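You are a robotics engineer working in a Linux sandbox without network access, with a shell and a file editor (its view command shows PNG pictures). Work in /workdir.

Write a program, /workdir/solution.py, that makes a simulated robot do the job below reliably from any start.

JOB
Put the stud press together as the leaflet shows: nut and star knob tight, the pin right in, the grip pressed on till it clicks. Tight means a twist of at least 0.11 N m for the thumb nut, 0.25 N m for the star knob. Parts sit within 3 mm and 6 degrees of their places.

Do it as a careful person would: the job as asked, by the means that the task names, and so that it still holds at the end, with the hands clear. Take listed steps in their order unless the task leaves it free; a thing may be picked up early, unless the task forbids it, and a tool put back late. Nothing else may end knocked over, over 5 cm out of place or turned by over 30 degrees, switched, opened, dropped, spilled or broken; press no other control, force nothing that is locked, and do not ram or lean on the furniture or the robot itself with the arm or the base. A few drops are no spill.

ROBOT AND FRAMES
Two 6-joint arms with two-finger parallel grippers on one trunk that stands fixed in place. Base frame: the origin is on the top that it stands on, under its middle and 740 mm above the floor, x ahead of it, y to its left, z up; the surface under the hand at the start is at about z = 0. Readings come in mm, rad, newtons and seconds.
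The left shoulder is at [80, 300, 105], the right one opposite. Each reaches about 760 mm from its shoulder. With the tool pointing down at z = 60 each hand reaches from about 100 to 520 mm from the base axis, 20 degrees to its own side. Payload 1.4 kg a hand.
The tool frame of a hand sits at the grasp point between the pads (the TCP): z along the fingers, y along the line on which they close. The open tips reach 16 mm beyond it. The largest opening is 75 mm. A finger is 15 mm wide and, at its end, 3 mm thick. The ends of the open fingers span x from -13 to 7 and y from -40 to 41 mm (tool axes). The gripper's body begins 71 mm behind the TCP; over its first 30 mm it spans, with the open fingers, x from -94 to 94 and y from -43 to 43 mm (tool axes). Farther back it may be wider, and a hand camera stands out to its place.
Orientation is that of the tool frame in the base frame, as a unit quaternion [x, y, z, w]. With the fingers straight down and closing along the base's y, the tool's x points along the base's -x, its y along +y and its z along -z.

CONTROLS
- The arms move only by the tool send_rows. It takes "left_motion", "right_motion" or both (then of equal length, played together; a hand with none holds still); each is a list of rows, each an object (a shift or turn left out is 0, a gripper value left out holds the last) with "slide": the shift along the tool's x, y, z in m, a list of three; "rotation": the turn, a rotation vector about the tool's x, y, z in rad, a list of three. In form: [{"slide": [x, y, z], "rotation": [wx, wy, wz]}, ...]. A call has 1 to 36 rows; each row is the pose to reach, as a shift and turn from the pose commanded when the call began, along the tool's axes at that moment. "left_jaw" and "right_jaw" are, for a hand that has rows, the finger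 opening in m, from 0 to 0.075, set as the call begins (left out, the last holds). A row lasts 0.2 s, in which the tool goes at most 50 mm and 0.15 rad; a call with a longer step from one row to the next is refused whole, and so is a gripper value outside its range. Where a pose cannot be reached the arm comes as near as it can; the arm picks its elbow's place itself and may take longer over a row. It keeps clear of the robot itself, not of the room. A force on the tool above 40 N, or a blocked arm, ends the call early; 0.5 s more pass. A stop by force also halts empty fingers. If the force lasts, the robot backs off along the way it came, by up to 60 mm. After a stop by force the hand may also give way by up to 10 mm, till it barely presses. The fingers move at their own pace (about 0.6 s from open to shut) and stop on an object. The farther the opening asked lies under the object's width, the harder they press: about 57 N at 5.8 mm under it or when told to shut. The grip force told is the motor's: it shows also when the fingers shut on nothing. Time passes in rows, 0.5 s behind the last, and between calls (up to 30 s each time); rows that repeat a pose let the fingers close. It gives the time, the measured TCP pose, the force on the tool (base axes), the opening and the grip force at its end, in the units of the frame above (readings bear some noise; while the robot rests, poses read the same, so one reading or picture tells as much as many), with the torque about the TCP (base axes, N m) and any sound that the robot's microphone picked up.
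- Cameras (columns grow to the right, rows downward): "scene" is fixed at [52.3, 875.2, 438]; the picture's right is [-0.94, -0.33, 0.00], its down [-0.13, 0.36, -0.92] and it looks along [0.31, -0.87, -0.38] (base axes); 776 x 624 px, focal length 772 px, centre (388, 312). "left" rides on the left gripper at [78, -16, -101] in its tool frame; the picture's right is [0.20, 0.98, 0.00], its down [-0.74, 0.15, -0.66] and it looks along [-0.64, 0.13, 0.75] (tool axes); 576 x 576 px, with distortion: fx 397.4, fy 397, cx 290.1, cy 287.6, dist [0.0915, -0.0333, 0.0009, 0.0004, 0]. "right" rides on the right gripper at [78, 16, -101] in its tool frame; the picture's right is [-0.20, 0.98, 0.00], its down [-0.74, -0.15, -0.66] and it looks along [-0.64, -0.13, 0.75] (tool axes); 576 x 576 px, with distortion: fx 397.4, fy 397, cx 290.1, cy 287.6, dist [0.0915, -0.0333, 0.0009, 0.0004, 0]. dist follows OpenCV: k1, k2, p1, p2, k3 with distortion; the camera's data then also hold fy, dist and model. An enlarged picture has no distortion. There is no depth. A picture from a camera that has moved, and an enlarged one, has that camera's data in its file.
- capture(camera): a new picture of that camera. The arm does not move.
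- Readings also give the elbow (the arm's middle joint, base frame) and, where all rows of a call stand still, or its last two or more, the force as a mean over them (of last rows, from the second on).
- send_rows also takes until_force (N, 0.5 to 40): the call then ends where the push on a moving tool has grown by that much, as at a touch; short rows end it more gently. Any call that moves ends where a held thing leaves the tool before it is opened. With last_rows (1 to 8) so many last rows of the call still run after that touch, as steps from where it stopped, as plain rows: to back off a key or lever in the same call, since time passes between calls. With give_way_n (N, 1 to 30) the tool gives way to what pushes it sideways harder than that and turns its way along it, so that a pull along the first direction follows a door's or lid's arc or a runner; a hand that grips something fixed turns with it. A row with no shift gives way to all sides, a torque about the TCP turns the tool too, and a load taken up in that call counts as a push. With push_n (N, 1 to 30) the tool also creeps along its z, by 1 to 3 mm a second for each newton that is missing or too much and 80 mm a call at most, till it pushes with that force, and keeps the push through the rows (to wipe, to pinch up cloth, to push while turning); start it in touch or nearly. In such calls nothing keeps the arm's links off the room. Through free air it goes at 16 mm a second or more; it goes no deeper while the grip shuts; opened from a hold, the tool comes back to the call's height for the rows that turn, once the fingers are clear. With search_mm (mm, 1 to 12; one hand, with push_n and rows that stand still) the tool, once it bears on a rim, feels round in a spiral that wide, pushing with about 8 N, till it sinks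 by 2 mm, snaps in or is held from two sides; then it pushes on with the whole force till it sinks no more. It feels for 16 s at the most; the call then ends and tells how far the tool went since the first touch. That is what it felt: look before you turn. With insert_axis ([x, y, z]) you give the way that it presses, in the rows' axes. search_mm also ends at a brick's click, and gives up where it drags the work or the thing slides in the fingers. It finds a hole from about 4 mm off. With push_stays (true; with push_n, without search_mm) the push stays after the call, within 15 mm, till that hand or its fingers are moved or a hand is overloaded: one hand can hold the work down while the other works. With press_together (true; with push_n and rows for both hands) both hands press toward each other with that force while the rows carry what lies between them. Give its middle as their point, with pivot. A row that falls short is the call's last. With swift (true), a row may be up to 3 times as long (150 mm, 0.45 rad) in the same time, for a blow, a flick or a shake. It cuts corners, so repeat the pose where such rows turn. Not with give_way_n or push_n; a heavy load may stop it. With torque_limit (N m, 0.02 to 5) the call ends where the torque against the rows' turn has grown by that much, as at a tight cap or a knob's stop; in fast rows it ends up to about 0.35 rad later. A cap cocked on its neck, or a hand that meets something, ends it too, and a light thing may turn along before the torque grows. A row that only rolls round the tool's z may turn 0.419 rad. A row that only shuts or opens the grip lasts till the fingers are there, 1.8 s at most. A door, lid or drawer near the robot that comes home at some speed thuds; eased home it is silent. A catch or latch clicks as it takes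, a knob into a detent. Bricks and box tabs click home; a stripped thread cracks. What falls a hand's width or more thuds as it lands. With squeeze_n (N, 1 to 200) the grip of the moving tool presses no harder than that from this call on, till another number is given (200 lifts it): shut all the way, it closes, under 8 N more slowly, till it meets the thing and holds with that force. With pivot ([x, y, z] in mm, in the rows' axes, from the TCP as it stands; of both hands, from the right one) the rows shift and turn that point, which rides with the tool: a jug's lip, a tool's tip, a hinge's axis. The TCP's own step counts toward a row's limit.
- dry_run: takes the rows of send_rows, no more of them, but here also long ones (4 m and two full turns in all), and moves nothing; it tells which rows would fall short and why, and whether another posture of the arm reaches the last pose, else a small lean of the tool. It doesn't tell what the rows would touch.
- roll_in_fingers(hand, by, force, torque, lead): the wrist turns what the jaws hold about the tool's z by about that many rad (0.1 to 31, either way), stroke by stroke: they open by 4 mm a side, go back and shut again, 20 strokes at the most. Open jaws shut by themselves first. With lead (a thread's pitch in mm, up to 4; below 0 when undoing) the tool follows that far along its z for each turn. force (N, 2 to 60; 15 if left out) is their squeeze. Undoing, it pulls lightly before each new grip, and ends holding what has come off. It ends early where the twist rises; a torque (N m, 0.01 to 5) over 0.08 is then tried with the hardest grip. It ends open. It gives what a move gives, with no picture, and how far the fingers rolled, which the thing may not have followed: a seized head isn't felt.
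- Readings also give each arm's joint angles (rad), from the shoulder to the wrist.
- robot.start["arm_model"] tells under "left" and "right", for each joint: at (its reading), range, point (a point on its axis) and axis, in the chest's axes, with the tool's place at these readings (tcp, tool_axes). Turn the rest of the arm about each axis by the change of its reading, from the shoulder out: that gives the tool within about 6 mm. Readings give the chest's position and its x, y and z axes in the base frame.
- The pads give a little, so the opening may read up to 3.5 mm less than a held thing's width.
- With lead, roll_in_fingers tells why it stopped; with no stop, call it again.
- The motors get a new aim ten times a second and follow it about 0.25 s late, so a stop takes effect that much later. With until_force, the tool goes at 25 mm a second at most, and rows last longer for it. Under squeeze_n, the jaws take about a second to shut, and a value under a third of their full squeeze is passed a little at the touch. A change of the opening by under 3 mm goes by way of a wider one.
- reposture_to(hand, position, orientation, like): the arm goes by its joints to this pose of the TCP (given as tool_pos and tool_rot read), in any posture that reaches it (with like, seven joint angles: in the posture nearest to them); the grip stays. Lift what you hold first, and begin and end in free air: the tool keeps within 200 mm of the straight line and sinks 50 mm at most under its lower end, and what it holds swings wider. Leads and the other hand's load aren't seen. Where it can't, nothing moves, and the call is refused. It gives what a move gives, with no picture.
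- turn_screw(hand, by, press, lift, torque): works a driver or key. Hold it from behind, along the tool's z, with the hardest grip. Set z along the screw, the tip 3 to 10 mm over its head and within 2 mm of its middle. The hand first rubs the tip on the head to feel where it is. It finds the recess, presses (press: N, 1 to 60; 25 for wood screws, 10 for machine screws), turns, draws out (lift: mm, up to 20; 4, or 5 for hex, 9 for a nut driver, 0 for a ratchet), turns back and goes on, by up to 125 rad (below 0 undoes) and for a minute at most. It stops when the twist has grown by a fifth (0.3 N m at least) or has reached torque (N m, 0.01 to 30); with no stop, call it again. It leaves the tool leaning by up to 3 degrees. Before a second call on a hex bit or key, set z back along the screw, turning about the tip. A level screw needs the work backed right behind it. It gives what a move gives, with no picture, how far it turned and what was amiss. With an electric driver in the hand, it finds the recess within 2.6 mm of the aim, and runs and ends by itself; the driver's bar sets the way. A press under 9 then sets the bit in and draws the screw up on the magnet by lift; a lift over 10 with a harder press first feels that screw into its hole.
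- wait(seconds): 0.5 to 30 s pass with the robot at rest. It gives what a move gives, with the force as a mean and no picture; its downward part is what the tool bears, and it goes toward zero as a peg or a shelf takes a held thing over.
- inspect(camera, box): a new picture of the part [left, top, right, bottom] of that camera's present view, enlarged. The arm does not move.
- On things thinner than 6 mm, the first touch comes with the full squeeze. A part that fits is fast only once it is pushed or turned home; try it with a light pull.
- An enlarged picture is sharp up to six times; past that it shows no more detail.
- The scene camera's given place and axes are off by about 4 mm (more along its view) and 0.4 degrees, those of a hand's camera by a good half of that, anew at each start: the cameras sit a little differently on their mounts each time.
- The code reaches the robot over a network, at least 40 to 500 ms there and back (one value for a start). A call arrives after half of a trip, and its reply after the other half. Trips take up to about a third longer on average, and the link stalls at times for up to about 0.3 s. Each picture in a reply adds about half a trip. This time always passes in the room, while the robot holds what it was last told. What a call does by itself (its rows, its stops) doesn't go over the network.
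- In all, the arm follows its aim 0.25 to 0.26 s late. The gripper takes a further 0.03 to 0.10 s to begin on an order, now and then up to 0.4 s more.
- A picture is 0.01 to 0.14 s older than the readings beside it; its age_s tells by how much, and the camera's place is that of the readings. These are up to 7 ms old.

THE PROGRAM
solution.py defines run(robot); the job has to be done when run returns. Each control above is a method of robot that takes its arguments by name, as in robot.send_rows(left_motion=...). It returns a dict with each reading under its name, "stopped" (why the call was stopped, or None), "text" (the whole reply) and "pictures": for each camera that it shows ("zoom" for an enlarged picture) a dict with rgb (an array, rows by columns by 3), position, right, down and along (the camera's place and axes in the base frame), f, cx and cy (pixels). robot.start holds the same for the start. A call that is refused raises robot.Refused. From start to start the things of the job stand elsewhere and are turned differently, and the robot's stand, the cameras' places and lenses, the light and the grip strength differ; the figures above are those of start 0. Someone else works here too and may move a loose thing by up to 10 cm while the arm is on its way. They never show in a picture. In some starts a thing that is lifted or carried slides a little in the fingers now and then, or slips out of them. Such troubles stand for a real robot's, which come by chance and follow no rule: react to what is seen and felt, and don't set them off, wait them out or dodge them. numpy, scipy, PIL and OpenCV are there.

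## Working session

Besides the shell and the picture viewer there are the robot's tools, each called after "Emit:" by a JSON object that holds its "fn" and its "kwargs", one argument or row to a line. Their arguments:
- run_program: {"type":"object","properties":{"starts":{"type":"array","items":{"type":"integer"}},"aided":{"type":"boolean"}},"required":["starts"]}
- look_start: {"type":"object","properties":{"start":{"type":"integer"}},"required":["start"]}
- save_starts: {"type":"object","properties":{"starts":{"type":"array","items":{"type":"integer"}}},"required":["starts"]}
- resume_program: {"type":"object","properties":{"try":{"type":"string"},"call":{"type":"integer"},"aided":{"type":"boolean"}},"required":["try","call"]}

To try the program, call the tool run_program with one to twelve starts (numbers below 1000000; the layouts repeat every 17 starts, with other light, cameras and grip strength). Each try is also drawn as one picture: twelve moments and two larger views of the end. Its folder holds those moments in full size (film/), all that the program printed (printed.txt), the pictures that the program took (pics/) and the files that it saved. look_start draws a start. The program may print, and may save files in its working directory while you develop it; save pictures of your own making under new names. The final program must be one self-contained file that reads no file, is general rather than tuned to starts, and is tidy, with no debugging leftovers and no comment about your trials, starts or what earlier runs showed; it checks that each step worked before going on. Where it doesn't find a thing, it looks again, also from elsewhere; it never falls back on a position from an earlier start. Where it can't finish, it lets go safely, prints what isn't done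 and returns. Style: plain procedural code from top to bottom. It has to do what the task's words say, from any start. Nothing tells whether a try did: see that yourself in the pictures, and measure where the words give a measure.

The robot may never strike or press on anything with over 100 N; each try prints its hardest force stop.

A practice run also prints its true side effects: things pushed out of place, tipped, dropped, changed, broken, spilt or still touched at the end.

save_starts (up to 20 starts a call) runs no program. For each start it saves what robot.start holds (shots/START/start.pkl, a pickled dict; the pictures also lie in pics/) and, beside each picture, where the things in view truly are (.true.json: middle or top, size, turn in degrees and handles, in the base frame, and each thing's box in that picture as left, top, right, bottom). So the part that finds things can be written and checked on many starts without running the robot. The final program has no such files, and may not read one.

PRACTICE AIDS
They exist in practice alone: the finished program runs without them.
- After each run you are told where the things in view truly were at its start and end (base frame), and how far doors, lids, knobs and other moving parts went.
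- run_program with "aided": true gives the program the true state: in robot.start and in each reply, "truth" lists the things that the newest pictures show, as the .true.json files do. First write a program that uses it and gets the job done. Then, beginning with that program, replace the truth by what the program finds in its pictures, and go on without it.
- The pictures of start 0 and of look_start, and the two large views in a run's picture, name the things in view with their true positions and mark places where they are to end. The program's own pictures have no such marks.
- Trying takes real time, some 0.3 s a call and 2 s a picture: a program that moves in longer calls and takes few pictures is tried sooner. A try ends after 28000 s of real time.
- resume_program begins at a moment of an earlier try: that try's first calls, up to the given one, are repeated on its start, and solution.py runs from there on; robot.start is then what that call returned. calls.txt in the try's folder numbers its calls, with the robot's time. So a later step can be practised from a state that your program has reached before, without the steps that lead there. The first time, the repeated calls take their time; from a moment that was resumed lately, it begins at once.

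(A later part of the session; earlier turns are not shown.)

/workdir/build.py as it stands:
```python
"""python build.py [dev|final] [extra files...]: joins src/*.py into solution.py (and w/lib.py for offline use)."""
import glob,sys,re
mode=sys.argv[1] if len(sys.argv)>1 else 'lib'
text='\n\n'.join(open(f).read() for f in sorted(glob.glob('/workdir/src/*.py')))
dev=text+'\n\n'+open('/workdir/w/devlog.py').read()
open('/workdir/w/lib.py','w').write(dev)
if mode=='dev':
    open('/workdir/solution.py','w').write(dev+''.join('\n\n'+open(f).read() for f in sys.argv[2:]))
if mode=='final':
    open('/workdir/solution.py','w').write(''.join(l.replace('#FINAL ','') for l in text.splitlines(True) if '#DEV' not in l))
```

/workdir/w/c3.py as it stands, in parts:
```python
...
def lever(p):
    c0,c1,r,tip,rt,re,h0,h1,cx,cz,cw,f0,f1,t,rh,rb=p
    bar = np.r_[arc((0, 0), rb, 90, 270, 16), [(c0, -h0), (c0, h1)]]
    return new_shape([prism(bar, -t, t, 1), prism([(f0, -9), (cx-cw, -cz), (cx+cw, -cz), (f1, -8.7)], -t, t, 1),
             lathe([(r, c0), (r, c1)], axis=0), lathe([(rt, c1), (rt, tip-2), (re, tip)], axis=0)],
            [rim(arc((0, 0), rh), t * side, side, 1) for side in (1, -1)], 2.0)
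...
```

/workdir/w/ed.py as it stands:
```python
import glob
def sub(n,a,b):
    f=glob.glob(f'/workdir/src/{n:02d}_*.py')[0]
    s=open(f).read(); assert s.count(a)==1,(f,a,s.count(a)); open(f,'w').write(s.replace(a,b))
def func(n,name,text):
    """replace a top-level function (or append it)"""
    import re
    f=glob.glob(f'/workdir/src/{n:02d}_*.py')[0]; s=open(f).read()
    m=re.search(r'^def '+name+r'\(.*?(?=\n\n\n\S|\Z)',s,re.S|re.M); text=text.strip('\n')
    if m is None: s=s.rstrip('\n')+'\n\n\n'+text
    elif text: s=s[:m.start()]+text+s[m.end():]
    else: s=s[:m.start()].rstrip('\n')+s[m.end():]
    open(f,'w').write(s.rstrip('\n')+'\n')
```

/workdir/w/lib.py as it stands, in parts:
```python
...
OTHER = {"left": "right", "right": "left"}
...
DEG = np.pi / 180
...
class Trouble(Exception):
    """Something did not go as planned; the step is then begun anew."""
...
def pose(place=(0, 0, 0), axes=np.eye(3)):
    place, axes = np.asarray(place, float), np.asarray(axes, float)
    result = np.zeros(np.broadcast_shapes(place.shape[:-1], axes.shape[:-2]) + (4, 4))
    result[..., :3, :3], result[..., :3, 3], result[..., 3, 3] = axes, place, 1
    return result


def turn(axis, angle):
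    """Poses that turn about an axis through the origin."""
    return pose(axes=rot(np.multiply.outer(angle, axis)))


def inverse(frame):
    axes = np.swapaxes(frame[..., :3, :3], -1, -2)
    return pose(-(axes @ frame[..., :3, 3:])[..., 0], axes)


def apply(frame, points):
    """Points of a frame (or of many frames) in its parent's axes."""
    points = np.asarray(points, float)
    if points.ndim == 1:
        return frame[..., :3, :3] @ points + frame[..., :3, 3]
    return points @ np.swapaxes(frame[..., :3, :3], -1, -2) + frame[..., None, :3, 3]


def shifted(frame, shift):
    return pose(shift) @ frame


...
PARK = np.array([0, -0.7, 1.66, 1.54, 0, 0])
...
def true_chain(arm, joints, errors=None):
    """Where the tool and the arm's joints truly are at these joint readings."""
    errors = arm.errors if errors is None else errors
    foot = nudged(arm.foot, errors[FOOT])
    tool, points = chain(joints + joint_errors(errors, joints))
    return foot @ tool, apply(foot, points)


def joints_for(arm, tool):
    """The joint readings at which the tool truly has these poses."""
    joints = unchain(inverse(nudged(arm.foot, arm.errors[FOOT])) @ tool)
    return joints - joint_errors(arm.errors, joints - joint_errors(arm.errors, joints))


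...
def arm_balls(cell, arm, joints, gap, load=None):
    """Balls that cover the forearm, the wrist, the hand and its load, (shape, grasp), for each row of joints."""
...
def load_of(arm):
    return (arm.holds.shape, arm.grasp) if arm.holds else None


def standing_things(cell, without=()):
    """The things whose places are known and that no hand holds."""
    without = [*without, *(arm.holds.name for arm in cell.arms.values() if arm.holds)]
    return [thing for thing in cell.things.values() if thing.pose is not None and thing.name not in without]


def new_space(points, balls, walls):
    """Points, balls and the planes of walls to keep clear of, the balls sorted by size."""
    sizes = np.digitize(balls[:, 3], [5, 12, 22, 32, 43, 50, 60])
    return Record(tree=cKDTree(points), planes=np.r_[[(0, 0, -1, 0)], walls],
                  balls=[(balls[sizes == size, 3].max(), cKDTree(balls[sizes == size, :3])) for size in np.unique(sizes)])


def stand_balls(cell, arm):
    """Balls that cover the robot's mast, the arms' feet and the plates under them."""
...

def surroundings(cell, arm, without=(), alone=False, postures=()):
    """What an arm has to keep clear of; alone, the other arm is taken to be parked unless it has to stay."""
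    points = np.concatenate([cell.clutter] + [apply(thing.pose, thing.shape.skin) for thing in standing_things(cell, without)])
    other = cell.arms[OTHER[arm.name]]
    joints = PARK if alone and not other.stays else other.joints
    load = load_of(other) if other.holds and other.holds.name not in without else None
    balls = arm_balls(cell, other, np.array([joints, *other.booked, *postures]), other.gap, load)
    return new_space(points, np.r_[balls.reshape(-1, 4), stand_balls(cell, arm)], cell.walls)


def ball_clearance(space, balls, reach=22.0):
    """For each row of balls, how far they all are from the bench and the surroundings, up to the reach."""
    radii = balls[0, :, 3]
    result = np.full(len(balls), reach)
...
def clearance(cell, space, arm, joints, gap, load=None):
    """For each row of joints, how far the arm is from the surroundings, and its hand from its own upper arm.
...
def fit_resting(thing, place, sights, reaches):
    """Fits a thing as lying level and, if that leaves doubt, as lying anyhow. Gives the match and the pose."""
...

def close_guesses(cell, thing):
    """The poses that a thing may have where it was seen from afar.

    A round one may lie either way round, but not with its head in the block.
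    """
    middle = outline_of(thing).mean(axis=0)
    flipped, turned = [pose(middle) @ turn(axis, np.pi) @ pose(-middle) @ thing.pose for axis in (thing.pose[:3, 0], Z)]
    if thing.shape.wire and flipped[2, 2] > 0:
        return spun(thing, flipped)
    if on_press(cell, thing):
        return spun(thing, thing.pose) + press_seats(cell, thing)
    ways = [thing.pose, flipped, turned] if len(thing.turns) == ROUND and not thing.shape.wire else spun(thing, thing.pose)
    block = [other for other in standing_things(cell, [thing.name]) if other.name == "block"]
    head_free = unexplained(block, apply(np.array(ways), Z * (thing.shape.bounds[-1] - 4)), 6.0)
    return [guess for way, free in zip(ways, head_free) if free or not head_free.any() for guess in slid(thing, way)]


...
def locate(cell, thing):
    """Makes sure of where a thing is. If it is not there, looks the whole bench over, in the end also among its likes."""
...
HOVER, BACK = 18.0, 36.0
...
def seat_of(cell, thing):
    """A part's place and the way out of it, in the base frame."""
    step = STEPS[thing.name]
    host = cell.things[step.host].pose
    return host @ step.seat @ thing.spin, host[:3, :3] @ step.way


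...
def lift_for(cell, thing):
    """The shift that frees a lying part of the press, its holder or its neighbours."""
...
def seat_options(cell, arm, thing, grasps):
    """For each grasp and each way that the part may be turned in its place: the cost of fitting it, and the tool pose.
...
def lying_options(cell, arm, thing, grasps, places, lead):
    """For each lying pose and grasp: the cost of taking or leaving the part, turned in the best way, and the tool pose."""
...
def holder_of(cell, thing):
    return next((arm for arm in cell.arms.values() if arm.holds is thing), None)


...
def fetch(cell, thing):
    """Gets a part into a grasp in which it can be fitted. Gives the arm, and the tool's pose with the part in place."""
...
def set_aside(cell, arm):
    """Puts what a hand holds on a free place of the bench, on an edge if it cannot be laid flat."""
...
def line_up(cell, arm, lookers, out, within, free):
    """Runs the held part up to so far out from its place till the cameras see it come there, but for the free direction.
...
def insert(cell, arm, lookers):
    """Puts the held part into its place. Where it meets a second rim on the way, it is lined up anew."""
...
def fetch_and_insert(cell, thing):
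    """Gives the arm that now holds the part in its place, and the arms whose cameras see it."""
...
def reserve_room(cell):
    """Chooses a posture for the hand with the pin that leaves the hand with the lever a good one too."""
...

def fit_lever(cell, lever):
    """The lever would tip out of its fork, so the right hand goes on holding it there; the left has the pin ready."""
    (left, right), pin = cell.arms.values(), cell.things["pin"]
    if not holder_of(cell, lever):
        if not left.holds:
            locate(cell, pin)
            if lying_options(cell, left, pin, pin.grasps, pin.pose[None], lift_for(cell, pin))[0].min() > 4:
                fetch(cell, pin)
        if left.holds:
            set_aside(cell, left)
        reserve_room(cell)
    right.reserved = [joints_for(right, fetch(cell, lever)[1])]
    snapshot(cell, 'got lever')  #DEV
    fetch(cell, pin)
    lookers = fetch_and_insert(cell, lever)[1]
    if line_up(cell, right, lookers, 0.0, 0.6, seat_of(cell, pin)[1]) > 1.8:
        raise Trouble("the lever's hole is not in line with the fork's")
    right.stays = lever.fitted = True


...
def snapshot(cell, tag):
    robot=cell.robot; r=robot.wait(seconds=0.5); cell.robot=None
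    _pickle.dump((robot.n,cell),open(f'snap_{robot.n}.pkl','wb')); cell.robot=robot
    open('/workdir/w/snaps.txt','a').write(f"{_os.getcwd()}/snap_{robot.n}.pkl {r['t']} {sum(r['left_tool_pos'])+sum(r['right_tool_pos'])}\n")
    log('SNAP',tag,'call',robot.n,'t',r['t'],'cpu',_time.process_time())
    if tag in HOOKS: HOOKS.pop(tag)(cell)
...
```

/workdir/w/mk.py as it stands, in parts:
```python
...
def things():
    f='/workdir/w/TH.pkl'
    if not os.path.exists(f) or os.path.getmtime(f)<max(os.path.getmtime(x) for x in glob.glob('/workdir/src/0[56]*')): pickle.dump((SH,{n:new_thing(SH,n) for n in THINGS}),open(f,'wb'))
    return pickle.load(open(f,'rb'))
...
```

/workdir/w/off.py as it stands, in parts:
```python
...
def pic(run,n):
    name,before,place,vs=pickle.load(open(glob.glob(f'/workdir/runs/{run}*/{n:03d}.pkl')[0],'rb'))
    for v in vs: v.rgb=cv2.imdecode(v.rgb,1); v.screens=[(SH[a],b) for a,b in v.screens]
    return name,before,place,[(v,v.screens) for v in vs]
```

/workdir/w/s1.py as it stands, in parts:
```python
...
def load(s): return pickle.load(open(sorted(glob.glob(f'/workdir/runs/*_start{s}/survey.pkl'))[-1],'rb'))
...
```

```bash
cd /workdir && grep -v "settle\|anchor\|  pic " runs/028_start99/log.txt | cut -c1-190
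```

```text
[920] RESUMED ['/workdir/runs/027_start99/snap_747.pkl', '1899.8', '1152.8'] 1899.80
[935] SNAP before lever call 748 t 1909.30 cpu 9.65
[943]  plan lever 1.98 None right 0
[949] SNAP got lever call 749 t 1918.60 cpu 17.80
[1039] hunt pin (0.68, 273, -122, 11, -0.2) (0.68, 275, -124, 9, -0.2) (0.67, 275, -125, 8, -0.3)
[1066]  close pin 2 match 0.56 0.00 [-1.64 -4.78 -5.21  2.5  -5.31 -1.01] [ 249.34 -142.48   11.75]
[1100]  plan pin inf pick_up left 90
[1104] TROUBLE the pin cannot be reached 
[1125] SNAP before lever call 797 t 2071.40 cpu 75.68
[1126]  plan lever 1.98 None right 0
[1126] SNAP got lever call 798 t 2072.80 cpu 75.96
[1165]  plan pin inf pick_up left 90
[1169] TROUBLE the pin cannot be reached 
[1211]   grasp lever 1 match 0.40 [-7.05 -0.16 -1.88 -0.04 -7.61 -0.03] gap 18.90
[1222] SNAP before lever call 817 t 2145.40 cpu 124.40
[1258]  plan pin 8.67 pick_up right 90
[1280]   hover pin right match 0.45 117.68 [ 0.58 -1.9  -0.   -0.    0.    4.08]
[1284]   shut 6.60 of 8 53.20 [ 0.77 -0.13  0.7   0.09 -0.07  0.28]
[1286] TROUBLE the pin slipped out of the fingers 
[1288] STOP right stopped in row 1 (right hand): the held thing left the tool; the commanded pose is now the measured one [-0.6  0.   0.5] 
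[1288] TROUBLE the right arm fell short: stopped in row 1 (right hand): the held thing left the tool; the commanded pose is now the measured one 
[1291] SNAP before lever call 835 t 2206.80 cpu 163.10
[1410] hunt pin (0.84, 265, -133, 8, 0.1) (0.83, 265, -133, 8, 0.1) (0.83, 265, -133, 8, 0.1)
[1471] hunt lever (0.72, 411, -397, 7, 0.0) (0.72, 411, -397, 7, 0.0) (0.71, 411, -397, 7, 0.0)
[1493]  close pin 2 match 0.92 0.00 [-1.15  0.23 -0.55 -0.    0.   -0.16] [ 241.98 -150.42    4.37]
[1502]  plan pin 11.32 pick_up right 24
[1512]   hover pin right match 0.86 129.22 [ 2.05  1.25  0.01  0.   -0.    0.36]
[1515]   shut 13.50 of 15 53.00 [ 0.54 -0.3   2.55 -0.03  0.04 -0.15]
[1520]   grasp pin 1 match 0.89 [ 2.21  0.22  1.2  -0.   -0.86  0.01] gap 13.50
[1520]  plan pin 8.28 put_down right 24
[1530]   grasp pin 1 match 0.91 [ 0.3   0.1  -0.67 -0.    0.29  0.01] gap 13.50
[1545]  close pin 2 match 0.78 0.00 [-0.1   0.48  1.3  -0.   -0.   -0.69] [207.31 -46.24   4.78]
[1545]  plan pin 3.79 pick_up left 24
[1554]   hover pin left match 0.83 118.43 [-0.19 -0.29 -0.   -0.   -0.    0.14]
[1559]   shut 13.50 of 15 52.90 [ 0.86  0.   -0.54 -0.13 -0.19  0.34]
[1564]   grasp pin 1 match 0.92 [-0.3  -0.21  0.01  0.01 -0.61  0.  ] gap 13.50
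[1564]  plan pin -0.66 None left 24
[1574]   grasp pin 1 match 0.91 [ 0.22 -0.1  -0.25  0.01  0.03  0.  ] gap 13.50
[1585]   reserve [inf, 3.4, 4.1, 4.1, 3.8, 4.8, inf, 4.2, inf]
[1596]  close lever 2 match 0.73 0.00 [ 0.6   0.38  0.14 -0.02 -0.01  0.26] [ 447.19 -456.52    5.11]
[1597]  plan lever 5.49 pick_up right 0
[1601]   hover lever right match 0.70 286.17 [-0.66 -2.71  0.02  0.01  0.    0.05]
[1607]   shut 14.80 of 14.70 52.80 [ 1.61  1.85  2.51  0.07 -0.36  0.33]
[1613]   grasp lever 1 match 0.60 [-0.8   0.05  2.32  0.03 -0.48  0.04] gap 14.80
[1613]  plan lever 1.08 None right 0
[1614] SNAP got lever call 983 t 2553.60 cpu 266.68
[1634]  close pin 2 match 0.89 0.00 [-0.74 -0.28  0.49  0.   -0.01  0.13] [206.98 -25.04   3.97]
[1651]  plan pin inf pick_up left 90
[1651] TROUBLE no way was found to get the pin to its place 
[1675]   grasp lever 1 match 0.68 [ 1.34  0.12 -0.79  0.03  0.19  0.04] gap 14.70
```

View /workdir/runs/028_start99/film.png

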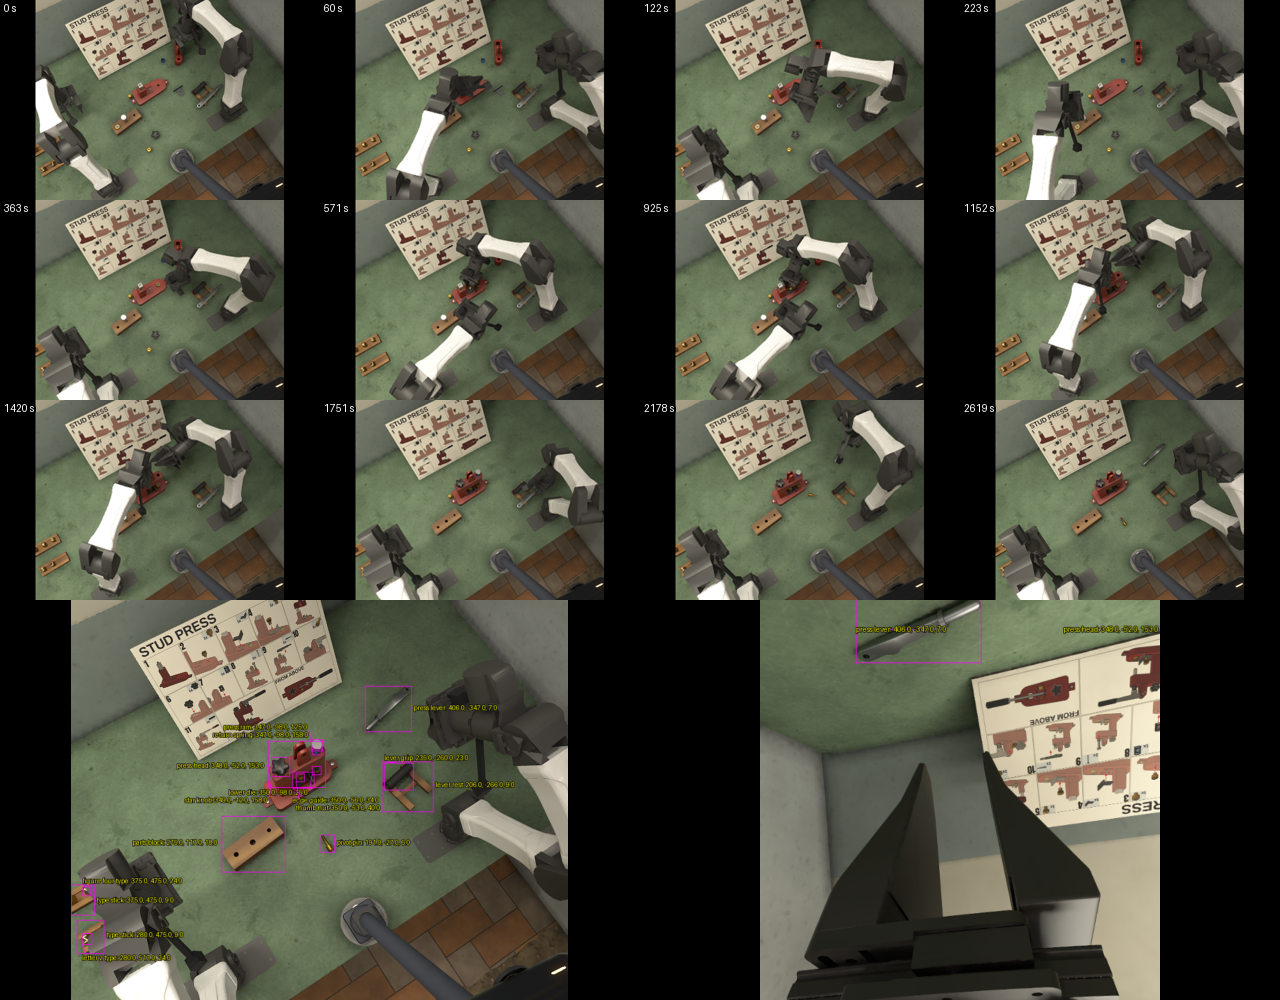

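```bash
cd /workdir && ls runs/028_start99 | head -60; cat w/off.py | head -30; w/J 2 576 028_start99:1,3; cd w; python3 - <<'E'
import pickle
from lib import *
n,cell=pickle.load(open('/workdir/runs/028_start99/snap_983.pkl','rb'))
left,right=cell.arms.values(); pin=cell.things['pin']; lever=cell.things['lever']
print('left.reserved',np.array(left.reserved)/DEG,'right.reserved',np.array(right.reserved)/DEG, left.gap, right.gap)
c,t=seat_options(cell,left,pin,pin.grasps); print('with',c.min())
rr=right.reserved; right.reserved=[]
c,t=seat_options(cell,left,pin,pin.grasps); print('without reserved',c.min(), np.isfinite(c).sum())
h=right.holds; right.holds=None; lp=lever.pose; lever.pose=None
c,t=seat_options(cell,left,pin,pin.grasps); print('without load',c.min(), np.isfinite(c).sum())
right.reserved=rr
c,t=seat_options(cell,left,pin,pin.grasps); print('reserved without load',c.min(), np.isfinite(c).sum())
right.holds=h; lever.pose=lp
sp=surroundings(cell,left,['pin'],True,right.reserved)
print(clearance(cell,sp,left,np.array(left.reserved),23.))
T=true_chain(left,np.array(left.reserved))[0]; print(T)
print(clearance(cell,sp,left,joints_for(left,T[0]@pose(-BACK*Z)),23.))
print(true_chain(right,np.array(right.reserved))[0], right.grasp)
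E
```

```text
001.pkl
001_close_pin.jpg
002.pkl
002_grasp_lever.jpg
003.pkl
003_hover_pin.jpg
004.pkl
004_close_pin.jpg
005.pkl
005_hover_pin.jpg
006.pkl
006_grasp_pin.jpg
007.pkl
007_grasp_pin.jpg
008.pkl
008_close_pin.jpg
009.pkl
009_hover_pin.jpg
010.pkl
010_grasp_pin.jpg
011.pkl
011_grasp_pin.jpg
012.pkl
012_close_lever.jpg
013.pkl
013_hover_lever.jpg
014.pkl
014_grasp_lever.jpg
015.pkl
015_close_pin.jpg
016.pkl
016_grasp_lever.jpg
calls.txt
film
film.png
log.txt
pics
printed.txt
rec.txt
replies.txt
snap_748.pkl
snap_749.pkl
snap_797.pkl
snap_798.pkl
snap_817.pkl
snap_835.pkl
snap_983.pkl
solution.py
from s1 import *
import os
def shapes():
    f='/workdir/w/SH.pkl'
    if os.path.getmtime(f)<max(os.path.getmtime(x) for x in glob.glob('/workdir/src/0[56]*')): pickle.dump({**hand_shapes(),**press_shapes()},open(f,'wb'))
    return pickle.load(open(f,'rb'))
SH=shapes()
def pic(run,n):
    name,before,place,vs=pickle.load(open(glob.glob(f'/workdir/runs/{run}*/{n:03d}.pkl')[0],'rb'))
    for v in vs: v.rgb=cv2.imdecode(v.rgb,1); v.screens=[(SH[a],b) for a,b in v.screens]
    return name,before,place,[(v,v.screens) for v in vs]
left.reserved [[-70.77  -4.8  126.53 -26.3  -25.05  94.8 ]
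 [-79.69  -7.64 128.53 -24.26 -33.77  92.5 ]] right.reserved [[  19.3   -43.59  147.16   -1.19  -23.32 -101.35]] 29.5 14.8
with inf
without reserved inf 0
without load 1.5292578342003544 239
reserved without load 1.5292578342003544 239
[-10.78  11.07]
[[[  0.71   0.01   0.71 318.84]
  [  0.69  -0.26  -0.68 -49.89]
  [  0.18   0.97  -0.19 192.54]
  [  0.     0.     0.     1.  ]]

 [[  0.71   0.01   0.71 273.84]
  [  0.69  -0.26  -0.68 -50.06]
  [  0.18   0.97  -0.19 192.76]
  [  0.     0.     0.     1.  ]]]
[-6.49]
[[[   0.7    -0.      0.71  337.36]
  [  -0.7    -0.2     0.69 -164.37]
  [   0.14   -0.98   -0.14  212.24]
  [   0.      0.      0.      1.  ]]] [[  0.71   0.7    0.   -71.51]
 [  0.     0.    -1.     0.05]
 [ -0.7    0.71  -0.    83.53]
 [  0.     0.     0.     1.  ]]
```

View /workdir/w/m.png

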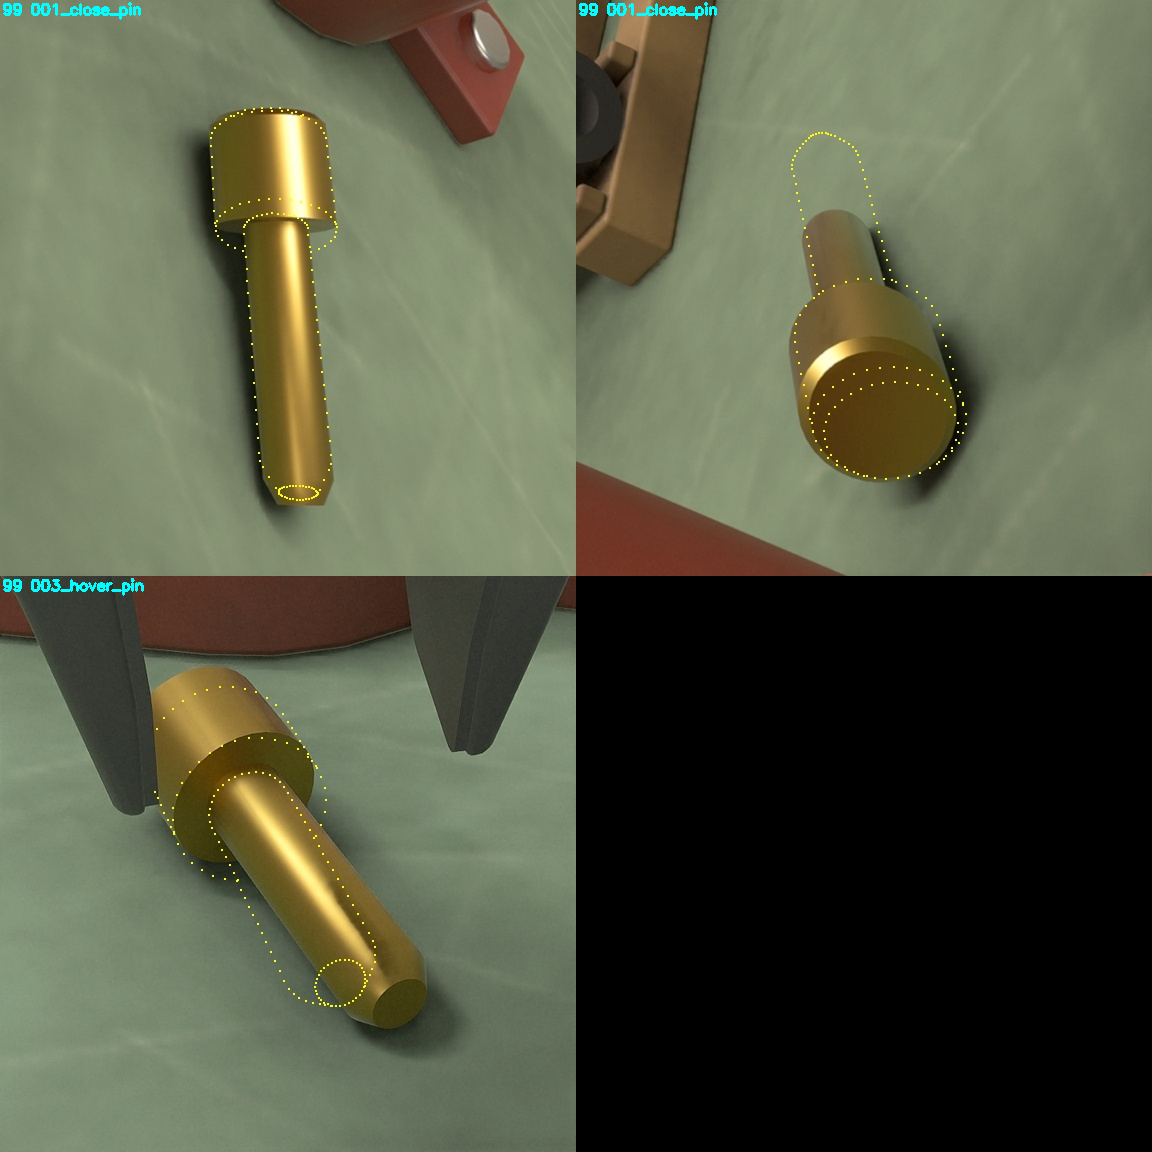

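```bash
cd /workdir && cat src/09_finding.py
```

```text
# ---------------------------------------------------------------- finding things

GRID, SURE = 3.0, 0.65
WORKSPACE = np.array([[-60, -520, 0], [620, 560, 165]])


def colour_map(cell, view):
    """Which of the known colours each pixel has; what the hands hide is unseen."""
    if view.colours is not None:
        return view.colours
    tint = tints(view.rgb, 1.0)
    red, blue = np.moveaxis(tint[..., :2] - cell.bench[view.camera], -1, 0)
    hue, strength = np.arctan2(blue, red) / DEG, np.hypot(red, blue)
    dark = tint[..., 2] < np.median(np.r_[tint[strength < 0.06, 2], 4.7]) - 0.75
    colours = np.select([(strength < 0.09) & dark, strength < 0.09, abs(hue) > 150, hue > 92, hue > 28,
                         (hue > 0) | (red > 0.62) & (hue > -25), hue > -47],
                        [UNSEEN, BENCH, UNSEEN, BLUE, GREY, RED, WOOD], BRASS)
    size = len(colours) // 8
    rays = sight_lines(view, np.indices((size, size)).T * 8 + 3.5)
    free = unblocked(view, apply(view.pose, 500 * rays), view.screens, -1).reshape(size, size).astype(np.uint8)
    view.colours = colours.astype(np.uint8) * np.kron(cv2.erode(free, np.ones((3, 3))), np.ones((8, 8), np.uint8))
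    return view.colours


def count_colours(views, maps, points):
    """For each point, how many views show each colour in its direction."""
    counts = np.zeros((len(points), 7), np.uint8)
    for view, colours in zip(views, maps):
        local = (points - view.pose[:3, 3]) @ view.pose[:3, :3]
        ahead = np.flatnonzero(np.maximum(abs(local[:, 0]), abs(local[:, 1])) < 0.72 * local[:, 2])
        column, row = np.clip(np.rint(project(view, points[ahead])).astype(int), -1, len(colours)).T + 1
        counts[ahead, np.pad(colours, 1)[row, column]] += 1
    return counts


def colour_volume(cell, views, region):
    """For each cell of a region, the share of the views that show each colour there."""
    maps = [colour_map(cell, view) for view in views]
    plain = [cv2.erode((colours == BENCH).astype(np.uint8), np.ones((11, 11))) for colours in maps]
    size = np.ceil((region[1] - region[0]) / (3 * GRID)).astype(int)
    coarse = region[0] + (np.indices(size).reshape(3, -1).T + 0.5) * 3 * GRID
    doubtful = (count_colours(views, plain, coarse)[:, BENCH] < 4) & count_colours(views, maps, coarse)[:, GREY:].any(axis=1)
    fine = np.flatnonzero(np.kron(doubtful.reshape(size), np.ones((3, 3, 3), bool)))
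    shares = np.zeros((7, *3 * size), np.float16)
    shares[BENCH] = 1
    for batch in np.array_split(fine, 30):
        cells = np.unravel_index(batch, 3 * size)
        counts = count_colours(views, maps, region[0] + (np.transpose(cells) + 0.5) * GRID)
        shares[:, *cells] = counts.T / (counts[:, BENCH:].sum(axis=1) + 1.0)
    return Record(corner=region[0], shares=shares)


def values_at(volume, field, points):
    cells = np.clip((points - volume.corner) / GRID, 0, np.array(field.shape) - 1).astype(int)
    return field[cells[..., 0], cells[..., 1], cells[..., 2]]


def unexplained(things, points, margin):
    """Which points lie farther than the margin from all of these things."""
    free = np.ones(len(points), bool)
    for thing in things:
        free &= distance_to(thing.shape.solids, apply(inverse(thing.pose), points), margin) >= margin
    return free


def taken_up(volume, marked, things, margin):
    """Which of the volume's marked cells lie within the margin of one of these things."""
    taken = np.zeros_like(marked)
    for thing in things:
        corners = apply(thing.pose, thing.shape.bounds) - volume.corner
        low, high = np.maximum([corners.min(axis=0) - margin, corners.max(axis=0) + margin + GRID], 0).astype(int) // int(GRID)
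        cells = np.argwhere(marked[*map(slice, low, high)]) + low
        taken[*cells.T] |= ~unexplained([thing], volume.corner + (cells + 0.5) * GRID, margin)
    return taken


def colour_field(cell, volume, thing):
    """High where the volume holds something of the thing's colour that is neither bulky nor another known thing."""
    shares = volume.shares
    doubt = {RED: 5.0, WOOD: 4.0, GREY: 1.5}.get(thing.colour, 1.0)
    field = np.maximum(shares[thing.colour].astype(np.float32) - doubt * shares[BENCH], -0.2)
    if thing.colour == GREY:
        bulky = (shares[BENCH, :, :, 0] < 0.1) & (ndimage.uniform_filter(shares[RED, :, :, 0].astype(float), 15) < 0.55)
        bulky = ndimage.binary_opening(ndimage.binary_closing(bulky, iterations=2), np.ones((19, 19)))
        field[ndimage.binary_dilation(bulky, iterations=4)] *= 0.3
    field[taken_up(volume, field > 0, standing_things(cell, [thing.name]), 2.0)] = 0
    return field


def likely_poses(volume, field, thing, rests, count):
    """The poses in which the thing best fills its colour's field and leaves it empty all round, with their scores."""
    shape = thing.shape

    def score(places, points=250):
        core, halo = [apply(places, cloud[:points]) for cloud in (shape.core, shape.halo)]
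        around = np.maximum(values_at(volume, field, halo), 0) * (halo[..., 2] > 0)
        return values_at(volume, field, core).mean(axis=1) - 0.9 * around.mean(axis=1)

    step, trials = 2 if shape.radius > 35 else 1, []
    for rest in rests:
        low, high = np.percentile(apply(rest, shape.core)[:, 2] - volume.corner[2], [10, 95]) // GRID
        layer = field[:, :, int(low):int(high) + 1].max(axis=2, initial=0) > 0.25
        layer = ndimage.maximum_filter(ndimage.minimum_filter(layer, 2), 4)
        spots = volume.corner[:2] + (step * np.argwhere(layer[::step, ::step]) + 0.5) * GRID
        span = 2 * np.pi / (len(thing.turns) if abs(rest[2, 2]) > 0.99 else 1)
        for yaw in np.arange(0, span - 0.01, min(0.35, 9 / shape.radius)):
            places = pose(np.c_[spots, np.zeros(len(spots))]) @ (turn(Z, yaw) @ rest)
            trials.append(places[np.argsort(-score(places, 30))[:max(12, int(100 / span))]])
    trials, found = np.concatenate(trials), []
    trials = trials[np.argsort(-score(trials))]
    while len(trials) and len(found) < count:
        best = trials[0]
        axis = Z if len(thing.turns) > 1 else X
        apart = norm(apply(trials, shape.middle) - apply(best, shape.middle))
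        alike = apart < 6 + 0.15 * shape.radius
        alike &= (angle_between(trials[:, :3, :3] @ axis, best[:3, :3] @ axis) < 0.5) & (trials[:, 2, :3] @ best[2, :3] > 0.95)
        crowded = sum(norm(apply(place, shape.middle) - apply(best, shape.middle)) < shape.radius
                      for _, place in found if abs(place[2, 2] - best[2, 2]) < 0.4) > 2
        trials = trials[~alike & ~(crowded & (apart < shape.radius) & (abs(trials[:, 2, 2] - best[2, 2]) < 0.4))]
        for scatter in (3.0, 2.0, 1.0):
            steps = RANDOM.normal(size=(80, 6)) * scatter * np.array([1, 1, 0, 0, 0, 1.3 / shape.radius])
            places = np.r_[[best], nudged(best @ pose(shape.middle), steps) @ pose(-shape.middle)]
            best = places[score(places).argmax()]
        found.append((score(best[None])[0], best))
    return found


def sights_of(cell, thing, views):
    """Each view with what may hide the thing in it."""
    others = [(other.shape, other.pose) for other in cell.things.values() if other is not thing and other.pose is not None]
    return [(view, view.screens + others) for view in views]


def fit_resting(thing, place, sights, reaches):
    """Fits a thing as lying level and, if that leaves doubt, as lying anyhow. Gives the match and the pose."""
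    level = fit_shape(thing.shape, place, sights, loose(4, 8, 0.3, 0.03), reaches)
    match = edge_match(thing.shape, level, sights)[0]
    if len(thing.rests) > 1 and 0.2 < match < 0.6:
        tilted = fit_shape(thing.shape, level, sights, loose(4, 8), reaches)
        return max((match, level), (edge_match(thing.shape, tilted, sights)[0] - 0.04, tilted), key=lambda pair: pair[0])
    return match, level


def colour_match(cell, thing, place, sights):
    """How much more the pictures show the thing's colour on it than round it."""
    on, around = [0.0], [0.0]
    surface, halo = apply(place, thing.shape.skin[::len(thing.shape.skin) // 150]), apply(place, thing.shape.halo[:200])
    for view, screens in sights:
        behind = halo + 60 * unit(halo - view.pose[:3, 3])
        for found, points in ((on, surface), (around, behind)):
            points = points[unblocked(view, points, [(thing.shape, place), *screens])]
            colours = colour_map(cell, view)[*np.rint(project(view, points)).astype(int).T[::-1]]
            found.extend(colours[colours != UNSEEN] == thing.colour)
    return np.mean(on) - np.mean(around)


def judge(cell, thing, place, views, reach):
    """Fits a thing near a guessed pose in the views that show it best. Gives how sure the find is, and the pose.

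    It is less sure where the thing has been looked for in vain.
    """
    points = apply(place, thing.shape.skin[::len(thing.shape.skin) // 30])
    worth = [(unblocked(view, points, screens).mean() * view.focal[0] / norm(view.pose[:3, 3] - points[0]), k)
             for k, (view, screens) in enumerate(sights_of(cell, thing, views))]
    sights = sights_of(cell, thing, [views[k] for _, k in sorted(worth)[-6:]])
    match, place = fit_resting(thing, place, sights, (reach, reach / 2, 1.5))
    misses = sum(norm(apply(place, thing.shape.middle) - apply(wrong, thing.shape.middle)) < thing.shape.radius
                 and abs(place[2, 2] - wrong[2, 2]) < 0.3 for wrong in thing.not_at)
    return match + 0.4 * min(colour_match(cell, thing, place, sights), 0.6) - 0.08 * misses, place


def holder_seats(cell, thing):
    """The poses that a part has in the block or on the rest or, once it has been handled, on the press."""
    block, rest, seats = cell.things["block"].pose, cell.things["rest"].pose, []
    if thing.name in ("die", "ram", "pin") and block is not None:
        seats = [block @ pose([x, 0, thing.lift]) for x in ([0] if thing.name == "ram" else [-45, 45])]
    if thing.name == "lever" and rest is not None:
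        seats = [rest @ pose([-65, -27.5, 15.7]) @ turn(X, np.pi / 2)]
    if thing.name == "grip" and rest is not None:
        seats = [rest @ pose([-40 * way, 32, 22.3]) @ turn(Y, way * np.pi / 2) for way in (1, -1)]
    if thing.handled and cell.things[STEPS[thing.name].host].fitted:
        seats += press_seats(cell, thing)
    return seats


def press_seats(cell, thing):
    """The poses that a part has in its place and on its way into it."""
    seat, way = seat_of(cell, thing)
    return [place for out in np.arange(0, min(STEPS[thing.name].depth, 36) + 1, 4.0)
            for place in spun(thing, shifted(seat, way * out))]


def best_find(cell, thing, views, volume):
    """How sure the best find of a thing is, and its pose.

    It is looked for in its holder, which counts for more, then upright, then lying anyhow and, if it may have
    fallen there, on top of other things.
    """
    reach = 8.0 if thing.shape.radius > 60 else 4.0
    parts = [other for other in standing_things(cell, [thing.name]) if other.name in STEPS]
    seated = [judge(cell, thing, seat, views, reach) for seat in holder_seats(cell, thing)
              if unexplained(parts, apply(seat, thing.shape.core), 0.1).mean() > 0.8]
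    finds = [(0.0, None)] + [(sure + 0.25, place) for sure, place in seated]
    stages = [(thing.rests[:1], [0]), (thing.rests, {0, thing.lift}), (thing.rests, [12, BED, 36, SHOULDER + HEAD_HEIGHT])]
    for rests, lifts in stages[1:] if thing.handled else stages[:1 + (thing.name in STEPS)]:
        if max(sure for sure, _ in finds) < SURE:
            rests = [shifted(rest, Z * lift) for rest in rests for lift in lifts]
            guesses = likely_poses(volume, colour_field(cell, volume, thing), thing, rests, 24 if len(rests) > 1 else 14)
            for filling, place in sorted(guesses, key=lambda guess: -guess[0]):
                if filling > max(0.08, (0.5 if max(sure for sure, _ in finds) < 0.74 else 0.95) * guesses[0][0]):
                    finds.append(judge(cell, thing, place, views, reach))
                    if finds[-1][0] > 0.45:
                        finds += [judge(cell, thing, guess, views, reach) for guess in slid(thing, finds[-1][1])[1:]]
    log('hunt', thing.name, *[(round(float(r[0]), 2), *apply(r[1], thing.shape.middle).astype(int).tolist(), round(float(r[1][2, 2]), 1)) for r in sorted(finds[1:], key=lambda r: -r[0])[:3]])  #DEV
    return max(finds, key=lambda find: find[0])


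def hunt(cell, views, wanted):
    """Looks in the views for the things whose places are not known: the holders, the wanted part and sure finds first."""
    volume = colour_volume(cell, views, WORKSPACE)
    order = sorted(cell.things.values(), key=lambda thing: (thing.name in STEPS, thing is not wanted))
    for least in (SURE, 0.5):
        for thing in [thing for thing in order if thing.pose is None]:
            sure, place = best_find(cell, thing, views, volume)
            if sure > (0.35 if thing is wanted else least if thing.name in STEPS else 0.5):
                thing.pose = place
    return volume


def note_clutter(cell, views, volume):
    """Notes the walls round the bench and, as points, whatever stands on it and is not one of the known things.

    What is bulky is a leaflet on its stand, which leans away from the robot.
    """
    ground = np.stack(np.meshgrid(np.arange(-60, 800, 6), np.arange(-720, 720, 6), [1], indexing="ij"), axis=-1)[:, :, 0]
    bench = count_colours(views, [view.colours for view in views], ground.reshape(-1, 3))[:, BENCH].reshape(ground.shape[:2])
    patches = ndimage.label(ndimage.binary_opening(bench > 1, np.ones((5, 5))))[0]
    free = ground[patches == 1 + np.bincount(patches.ravel())[1:].argmax()]
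    cell.walls = np.array([(*way, -np.max(free @ way)) for way in (X, Y, -Y)])

    unknown = unexplained(standing_things(cell), ground.reshape(-1, 3), 10.0).reshape(bench.shape)
    bulky = ndimage.binary_opening((bench == 0) & unknown & (ground[..., 0] > 300), np.ones((19, 19)))
    stands = np.dstack([bulky & np.roll(bulky, int(0.45 * level), axis=0) for level in range(47)])
    stands = np.r_[np.zeros((1, 3)), np.argwhere(stands & ~ndimage.binary_erosion(stands)) * 6.0 + ground[0, 0]]

    solid = ndimage.binary_opening(volume.shares[BENCH] < 0.08, np.ones((3, 3, 1)))
    solid &= ~taken_up(volume, solid, standing_things(cell), 22.0)
    solid = np.logical_and.accumulate(ndimage.binary_opening(solid, np.ones((5, 5, 1))), axis=2)
    solid[:int((150 - volume.corner[0]) / GRID), :, 8:] = False
    points = volume.corner + (np.argwhere(solid & ~ndimage.binary_erosion(solid, border_value=1))[::2] + 0.5) * GRID
    points = np.r_[stands, points[(points[:, 2] < 30) | (cKDTree(stands[:, :2]).query(points[:, :2])[0] > 20)]]
    cell.clutter = points[(points @ cell.walls[:, :3].T + cell.walls[:, 3] < 0).all(axis=1)]
```

```bash
cd /workdir && grep -n "def slid" -A12 src/*.py | cut -d- -f3- | head -40; grep -n "def spun" -A8 src/*.py | cut -d- -f3-; python3 - <<'E'
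import sys; sys.path.insert(0,'w')
from ed import *
sub(10,'''def close_guesses(cell, thing):''','''def laid_down(thing, place):
    """The nearest pose in which a thing rests on the bench."""
    rests = (np.array(thing.rests)[:, None] @ thing.turns).reshape(-1, 4, 4)
    rest = rests[np.argmax(rests[:, 2, :3] @ place[2, :3])]
    between = place @ inverse(rest)
    rest = turn(Z, np.arctan2(between[1, 0] - between[0, 1], between[0, 0] + between[1, 1])) @ rest
    return shifted(rest, (apply(place, thing.shape.middle) - apply(rest, thing.shape.middle)) * [1, 1, 0])


def close_guesses(cell, thing):''')
sub(10,'''    block = [other for other in standing_things(cell, [thing.name]) if other.name == "block"]
    head_free''','''    if thing.handled:
        ways = [*ways, *(laid_down(thing, way) for way in ways)]
    block = [other for other in standing_things(cell, [thing.name]) if other.name == "block"]
    head_free''')
func(8,'surroundings','''
def surroundings(cell, arm, without=(), alone=False, postures=()):
    """What an arm has to keep clear of.

    Alone, the other arm is taken to be in the given postures or else parked, unless it has to stay where it is.
    """
    points = np.concatenate([cell.clutter] + [apply(thing.pose, thing.shape.skin) for thing in standing_things(cell, without)])
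    other = cell.arms[OTHER[arm.name]]
    postures = [other.joints, *other.booked] if other.stays or not alone else postures if len(postures) else [PARK]
    load = load_of(other) if other.holds and other.holds.name not in without else None
    balls = arm_balls(cell, other, np.array(postures), other.gap, load)
    return new_space(points, np.r_[balls.reshape(-1, 4), stand_balls(cell, arm)], cell.walls)
''')
func(13,'fit_lever','''
def lay_out_pin(cell):
    """Sees to it that the left hand can get the pin without the right one's help."""
    (left, right), pin = cell.arms.values(), cell.things["pin"]
    if not (left.holds or holder_of(cell, pin)):
        locate(cell, pin)
        if lying_options(cell, left, pin, pin.grasps, pin.pose[None], lift_for(cell, pin))[0].min() < 4:
            return
        if right.holds:
            set_aside(cell, right)
            pin.checked = False
    if not left.holds:
        right.reserved = []
        fetch(cell, pin)


def fit_lever(cell, lever):
    """The lever would tip out of its fork, so the right hand goes on holding it there; the left has the pin ready."""
    (left, right), pin = cell.arms.values(), cell.things["pin"]
    lay_out_pin(cell)
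    if not holder_of(cell, lever):
        if left.holds:
            set_aside(cell, left)
        reserve_room(cell)
    right.reserved = [joints_for(right, fetch(cell, lever)[1])]
    snapshot(cell, 'got lever')  #DEV
    fetch(cell, pin)
    lookers = fetch_and_insert(cell, lever)[1]
    if line_up(cell, right, lookers, 0.0, 0.6, seat_of(cell, pin)[1]) > 1.8:
        raise Trouble("the lever's hole is not in line with the fork's")
    right.stays = lever.fitted = True
''')
E
python3 build.py lib; cd w; python3 - <<'E'
from off import *
import lib
n,cell=pickle.load(open('/workdir/runs/028_start99/snap_797.pkl','rb'))
name,before,place,sights=pic('028_start99',1)
t=cell.things['pin']; t.pose=before
import time; t0=time.time()
finds=[fit_resting(t,g,sights,r) for g in close_guesses(cell,t) for r in ((4.0, 1.5, 0.8), (1.5, 0.8))]
print(len(finds),time.time()-t0)
for m,p in sorted(finds,key=lambda f:-f[0])[:5]: print(m,apply(p,t.shape.middle),p[:3,2])
E
```

```text
src/03_motion.py:85:def slide(cell, arm, goal, pace=6.0, **options):
    """Goes straight to a true tool pose."""
    trace(cell, arm, joints_for(arm, line(true_chain(arm, arm.meant)[0], goal, pace)), **options)


def run_up(arm, goal, way):
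    """Rows of joint offsets that come in along the way with every joint in motion, so that friction and play repeat."""
    here = joints_for(arm, goal)
    rate = joints_for(arm, shifted(goal, way)) - here
    extra = np.sign(rate) * np.maximum(RUN_UP - abs(10 * rate), 0)
    dip = max(((goal - true_chain(arm, here + extra)[0]) @ arm.grasp)[:3, 3] @ way, 0)
    far = rate * (10 + dip)
    return np.array([far, far, far + extra, far + extra, *np.outer([10, 7.5, 5, 2.5, 0], rate)])

src/07_fitting.py:128:def slid(thing, place):
    """The poses to try for a thing: a long one's long edges fit however far it is slid along them."""
    size = np.ptp(thing.shape.bounds, axis=0)
    shifts = [0, -6, 6, -12, 12] if size.max() > 2.8 * np.median(size) else [0]
    return list(place @ pose(np.outer(shifts, np.eye(3)[size.argmax()])))


def refit(thing, sights, spread):
    """Fits a thing near its pose; from farther starts too, if it matches worse than it used to. Gives match and pose."""
    best, starts = (0.0, thing.pose), [thing.pose, *slid(thing, thing.pose)]
    for attempt in range(-len(starts), 20):
        start = starts[attempt] if attempt < 0 else nudged(
            thing.pose, spread @ RANDOM.normal(size=spread.shape[1]) * (attempt + 1) ** 0.5 * 0.6)
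src/07_fitting.py:151:def spun(thing, place):
    """The poses to try for a thing whose turn about its own axis shows but is not known."""
    angles = np.arange(8) * 45 if thing.shape.wire else np.arange(4) * 18 if thing.name == "knob" else np.zeros(1)
    return list(place @ turn(Z, angles * DEG))
60 5.066148042678833
0.5615854367737868 [ 272.75 -127.17    9.58] [ 0.84  0.54 -0.08]
0.5346807001537665 [ 271.   -126.54   10.77] [ 0.8   0.6  -0.03]
0.4959946857183493 [ 274.43 -127.09    7.23] [0.69 0.68 0.26]
0.4809019476583683 [ 269.44 -125.74   11.99] [ 0.85  0.52 -0.11]
0.47569982274359074 [ 274.34 -126.8     6.87] [0.7  0.66 0.28]
```

```bash
cd /workdir/w; python3 - <<'E'
from off import *
import lib
n,cell=pickle.load(open('/workdir/runs/028_start99/snap_797.pkl','rb'))
name,before,place,sights=pic('028_start99',1)
t=cell.things['pin']; t.pose=before
print(t.shape.middle,t.shape.bounds[[0,-1]])
for s in sights:
    finds=[fit_resting(t,g,[s],r) for g in close_guesses(cell,t)[15:] for r in ((8,4,1.5,.8),(4.0, 1.5, 0.8))]
    print(s[0].pose[:3,3])
    for m,p in sorted(finds,key=lambda f:-f[0])[:2]: print(m,apply(p,t.shape.bounds.mean(0)),p[:3,2])
finds=[fit_resting(t,g,sights,r) for g in close_guesses(cell,t)[15:] for r in ((8,4,1.5,.8),)]
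for m,p in sorted(finds,key=lambda f:-f[0])[:2]: print(m,apply(p,t.shape.bounds.mean(0)),p[:3,2])
print(apply(before,t.shape.bounds.mean(0)))
print(fit_resting(t,laid_down(t,place),sights,(4,1.5,.8)))
E
```

```text
[ 0.02 -0.04 28.06] [[-7.5 -7.5  0. ]
 [ 7.5  7.5 43. ]]
[131.27 -53.93 127.86]
0.9006927688218157 [ 268.61 -131.94    8.69] [0.67 0.73 0.12]
0.8954225508763893 [ 270.17 -132.69    7.36] [0.67 0.73 0.13]
[340.64  57.34  92.05]
0.8823211954009562 [ 271.07 -131.04    9.16] [0.67 0.73 0.13]
0.882311798909063 [ 271.03 -131.15    9.12] [0.67 0.73 0.12]
0.7548987337720972 [ 270.15 -132.68    7.44] [0.66 0.74 0.13]
0.7431482351304789 [ 270.25 -132.74    7.31] [0.66 0.74 0.13]
[ 268.47 -125.8    13.16]
(np.float64(0.7064381775782204), array([[  -0.73,    0.13,    0.67,  255.43],
       [   0.62,   -0.29,    0.73, -148.24],
       [   0.29,    0.95,    0.13,    4.96],
       [   0.  ,    0.  ,    0.  ,    1.  ]]))
```

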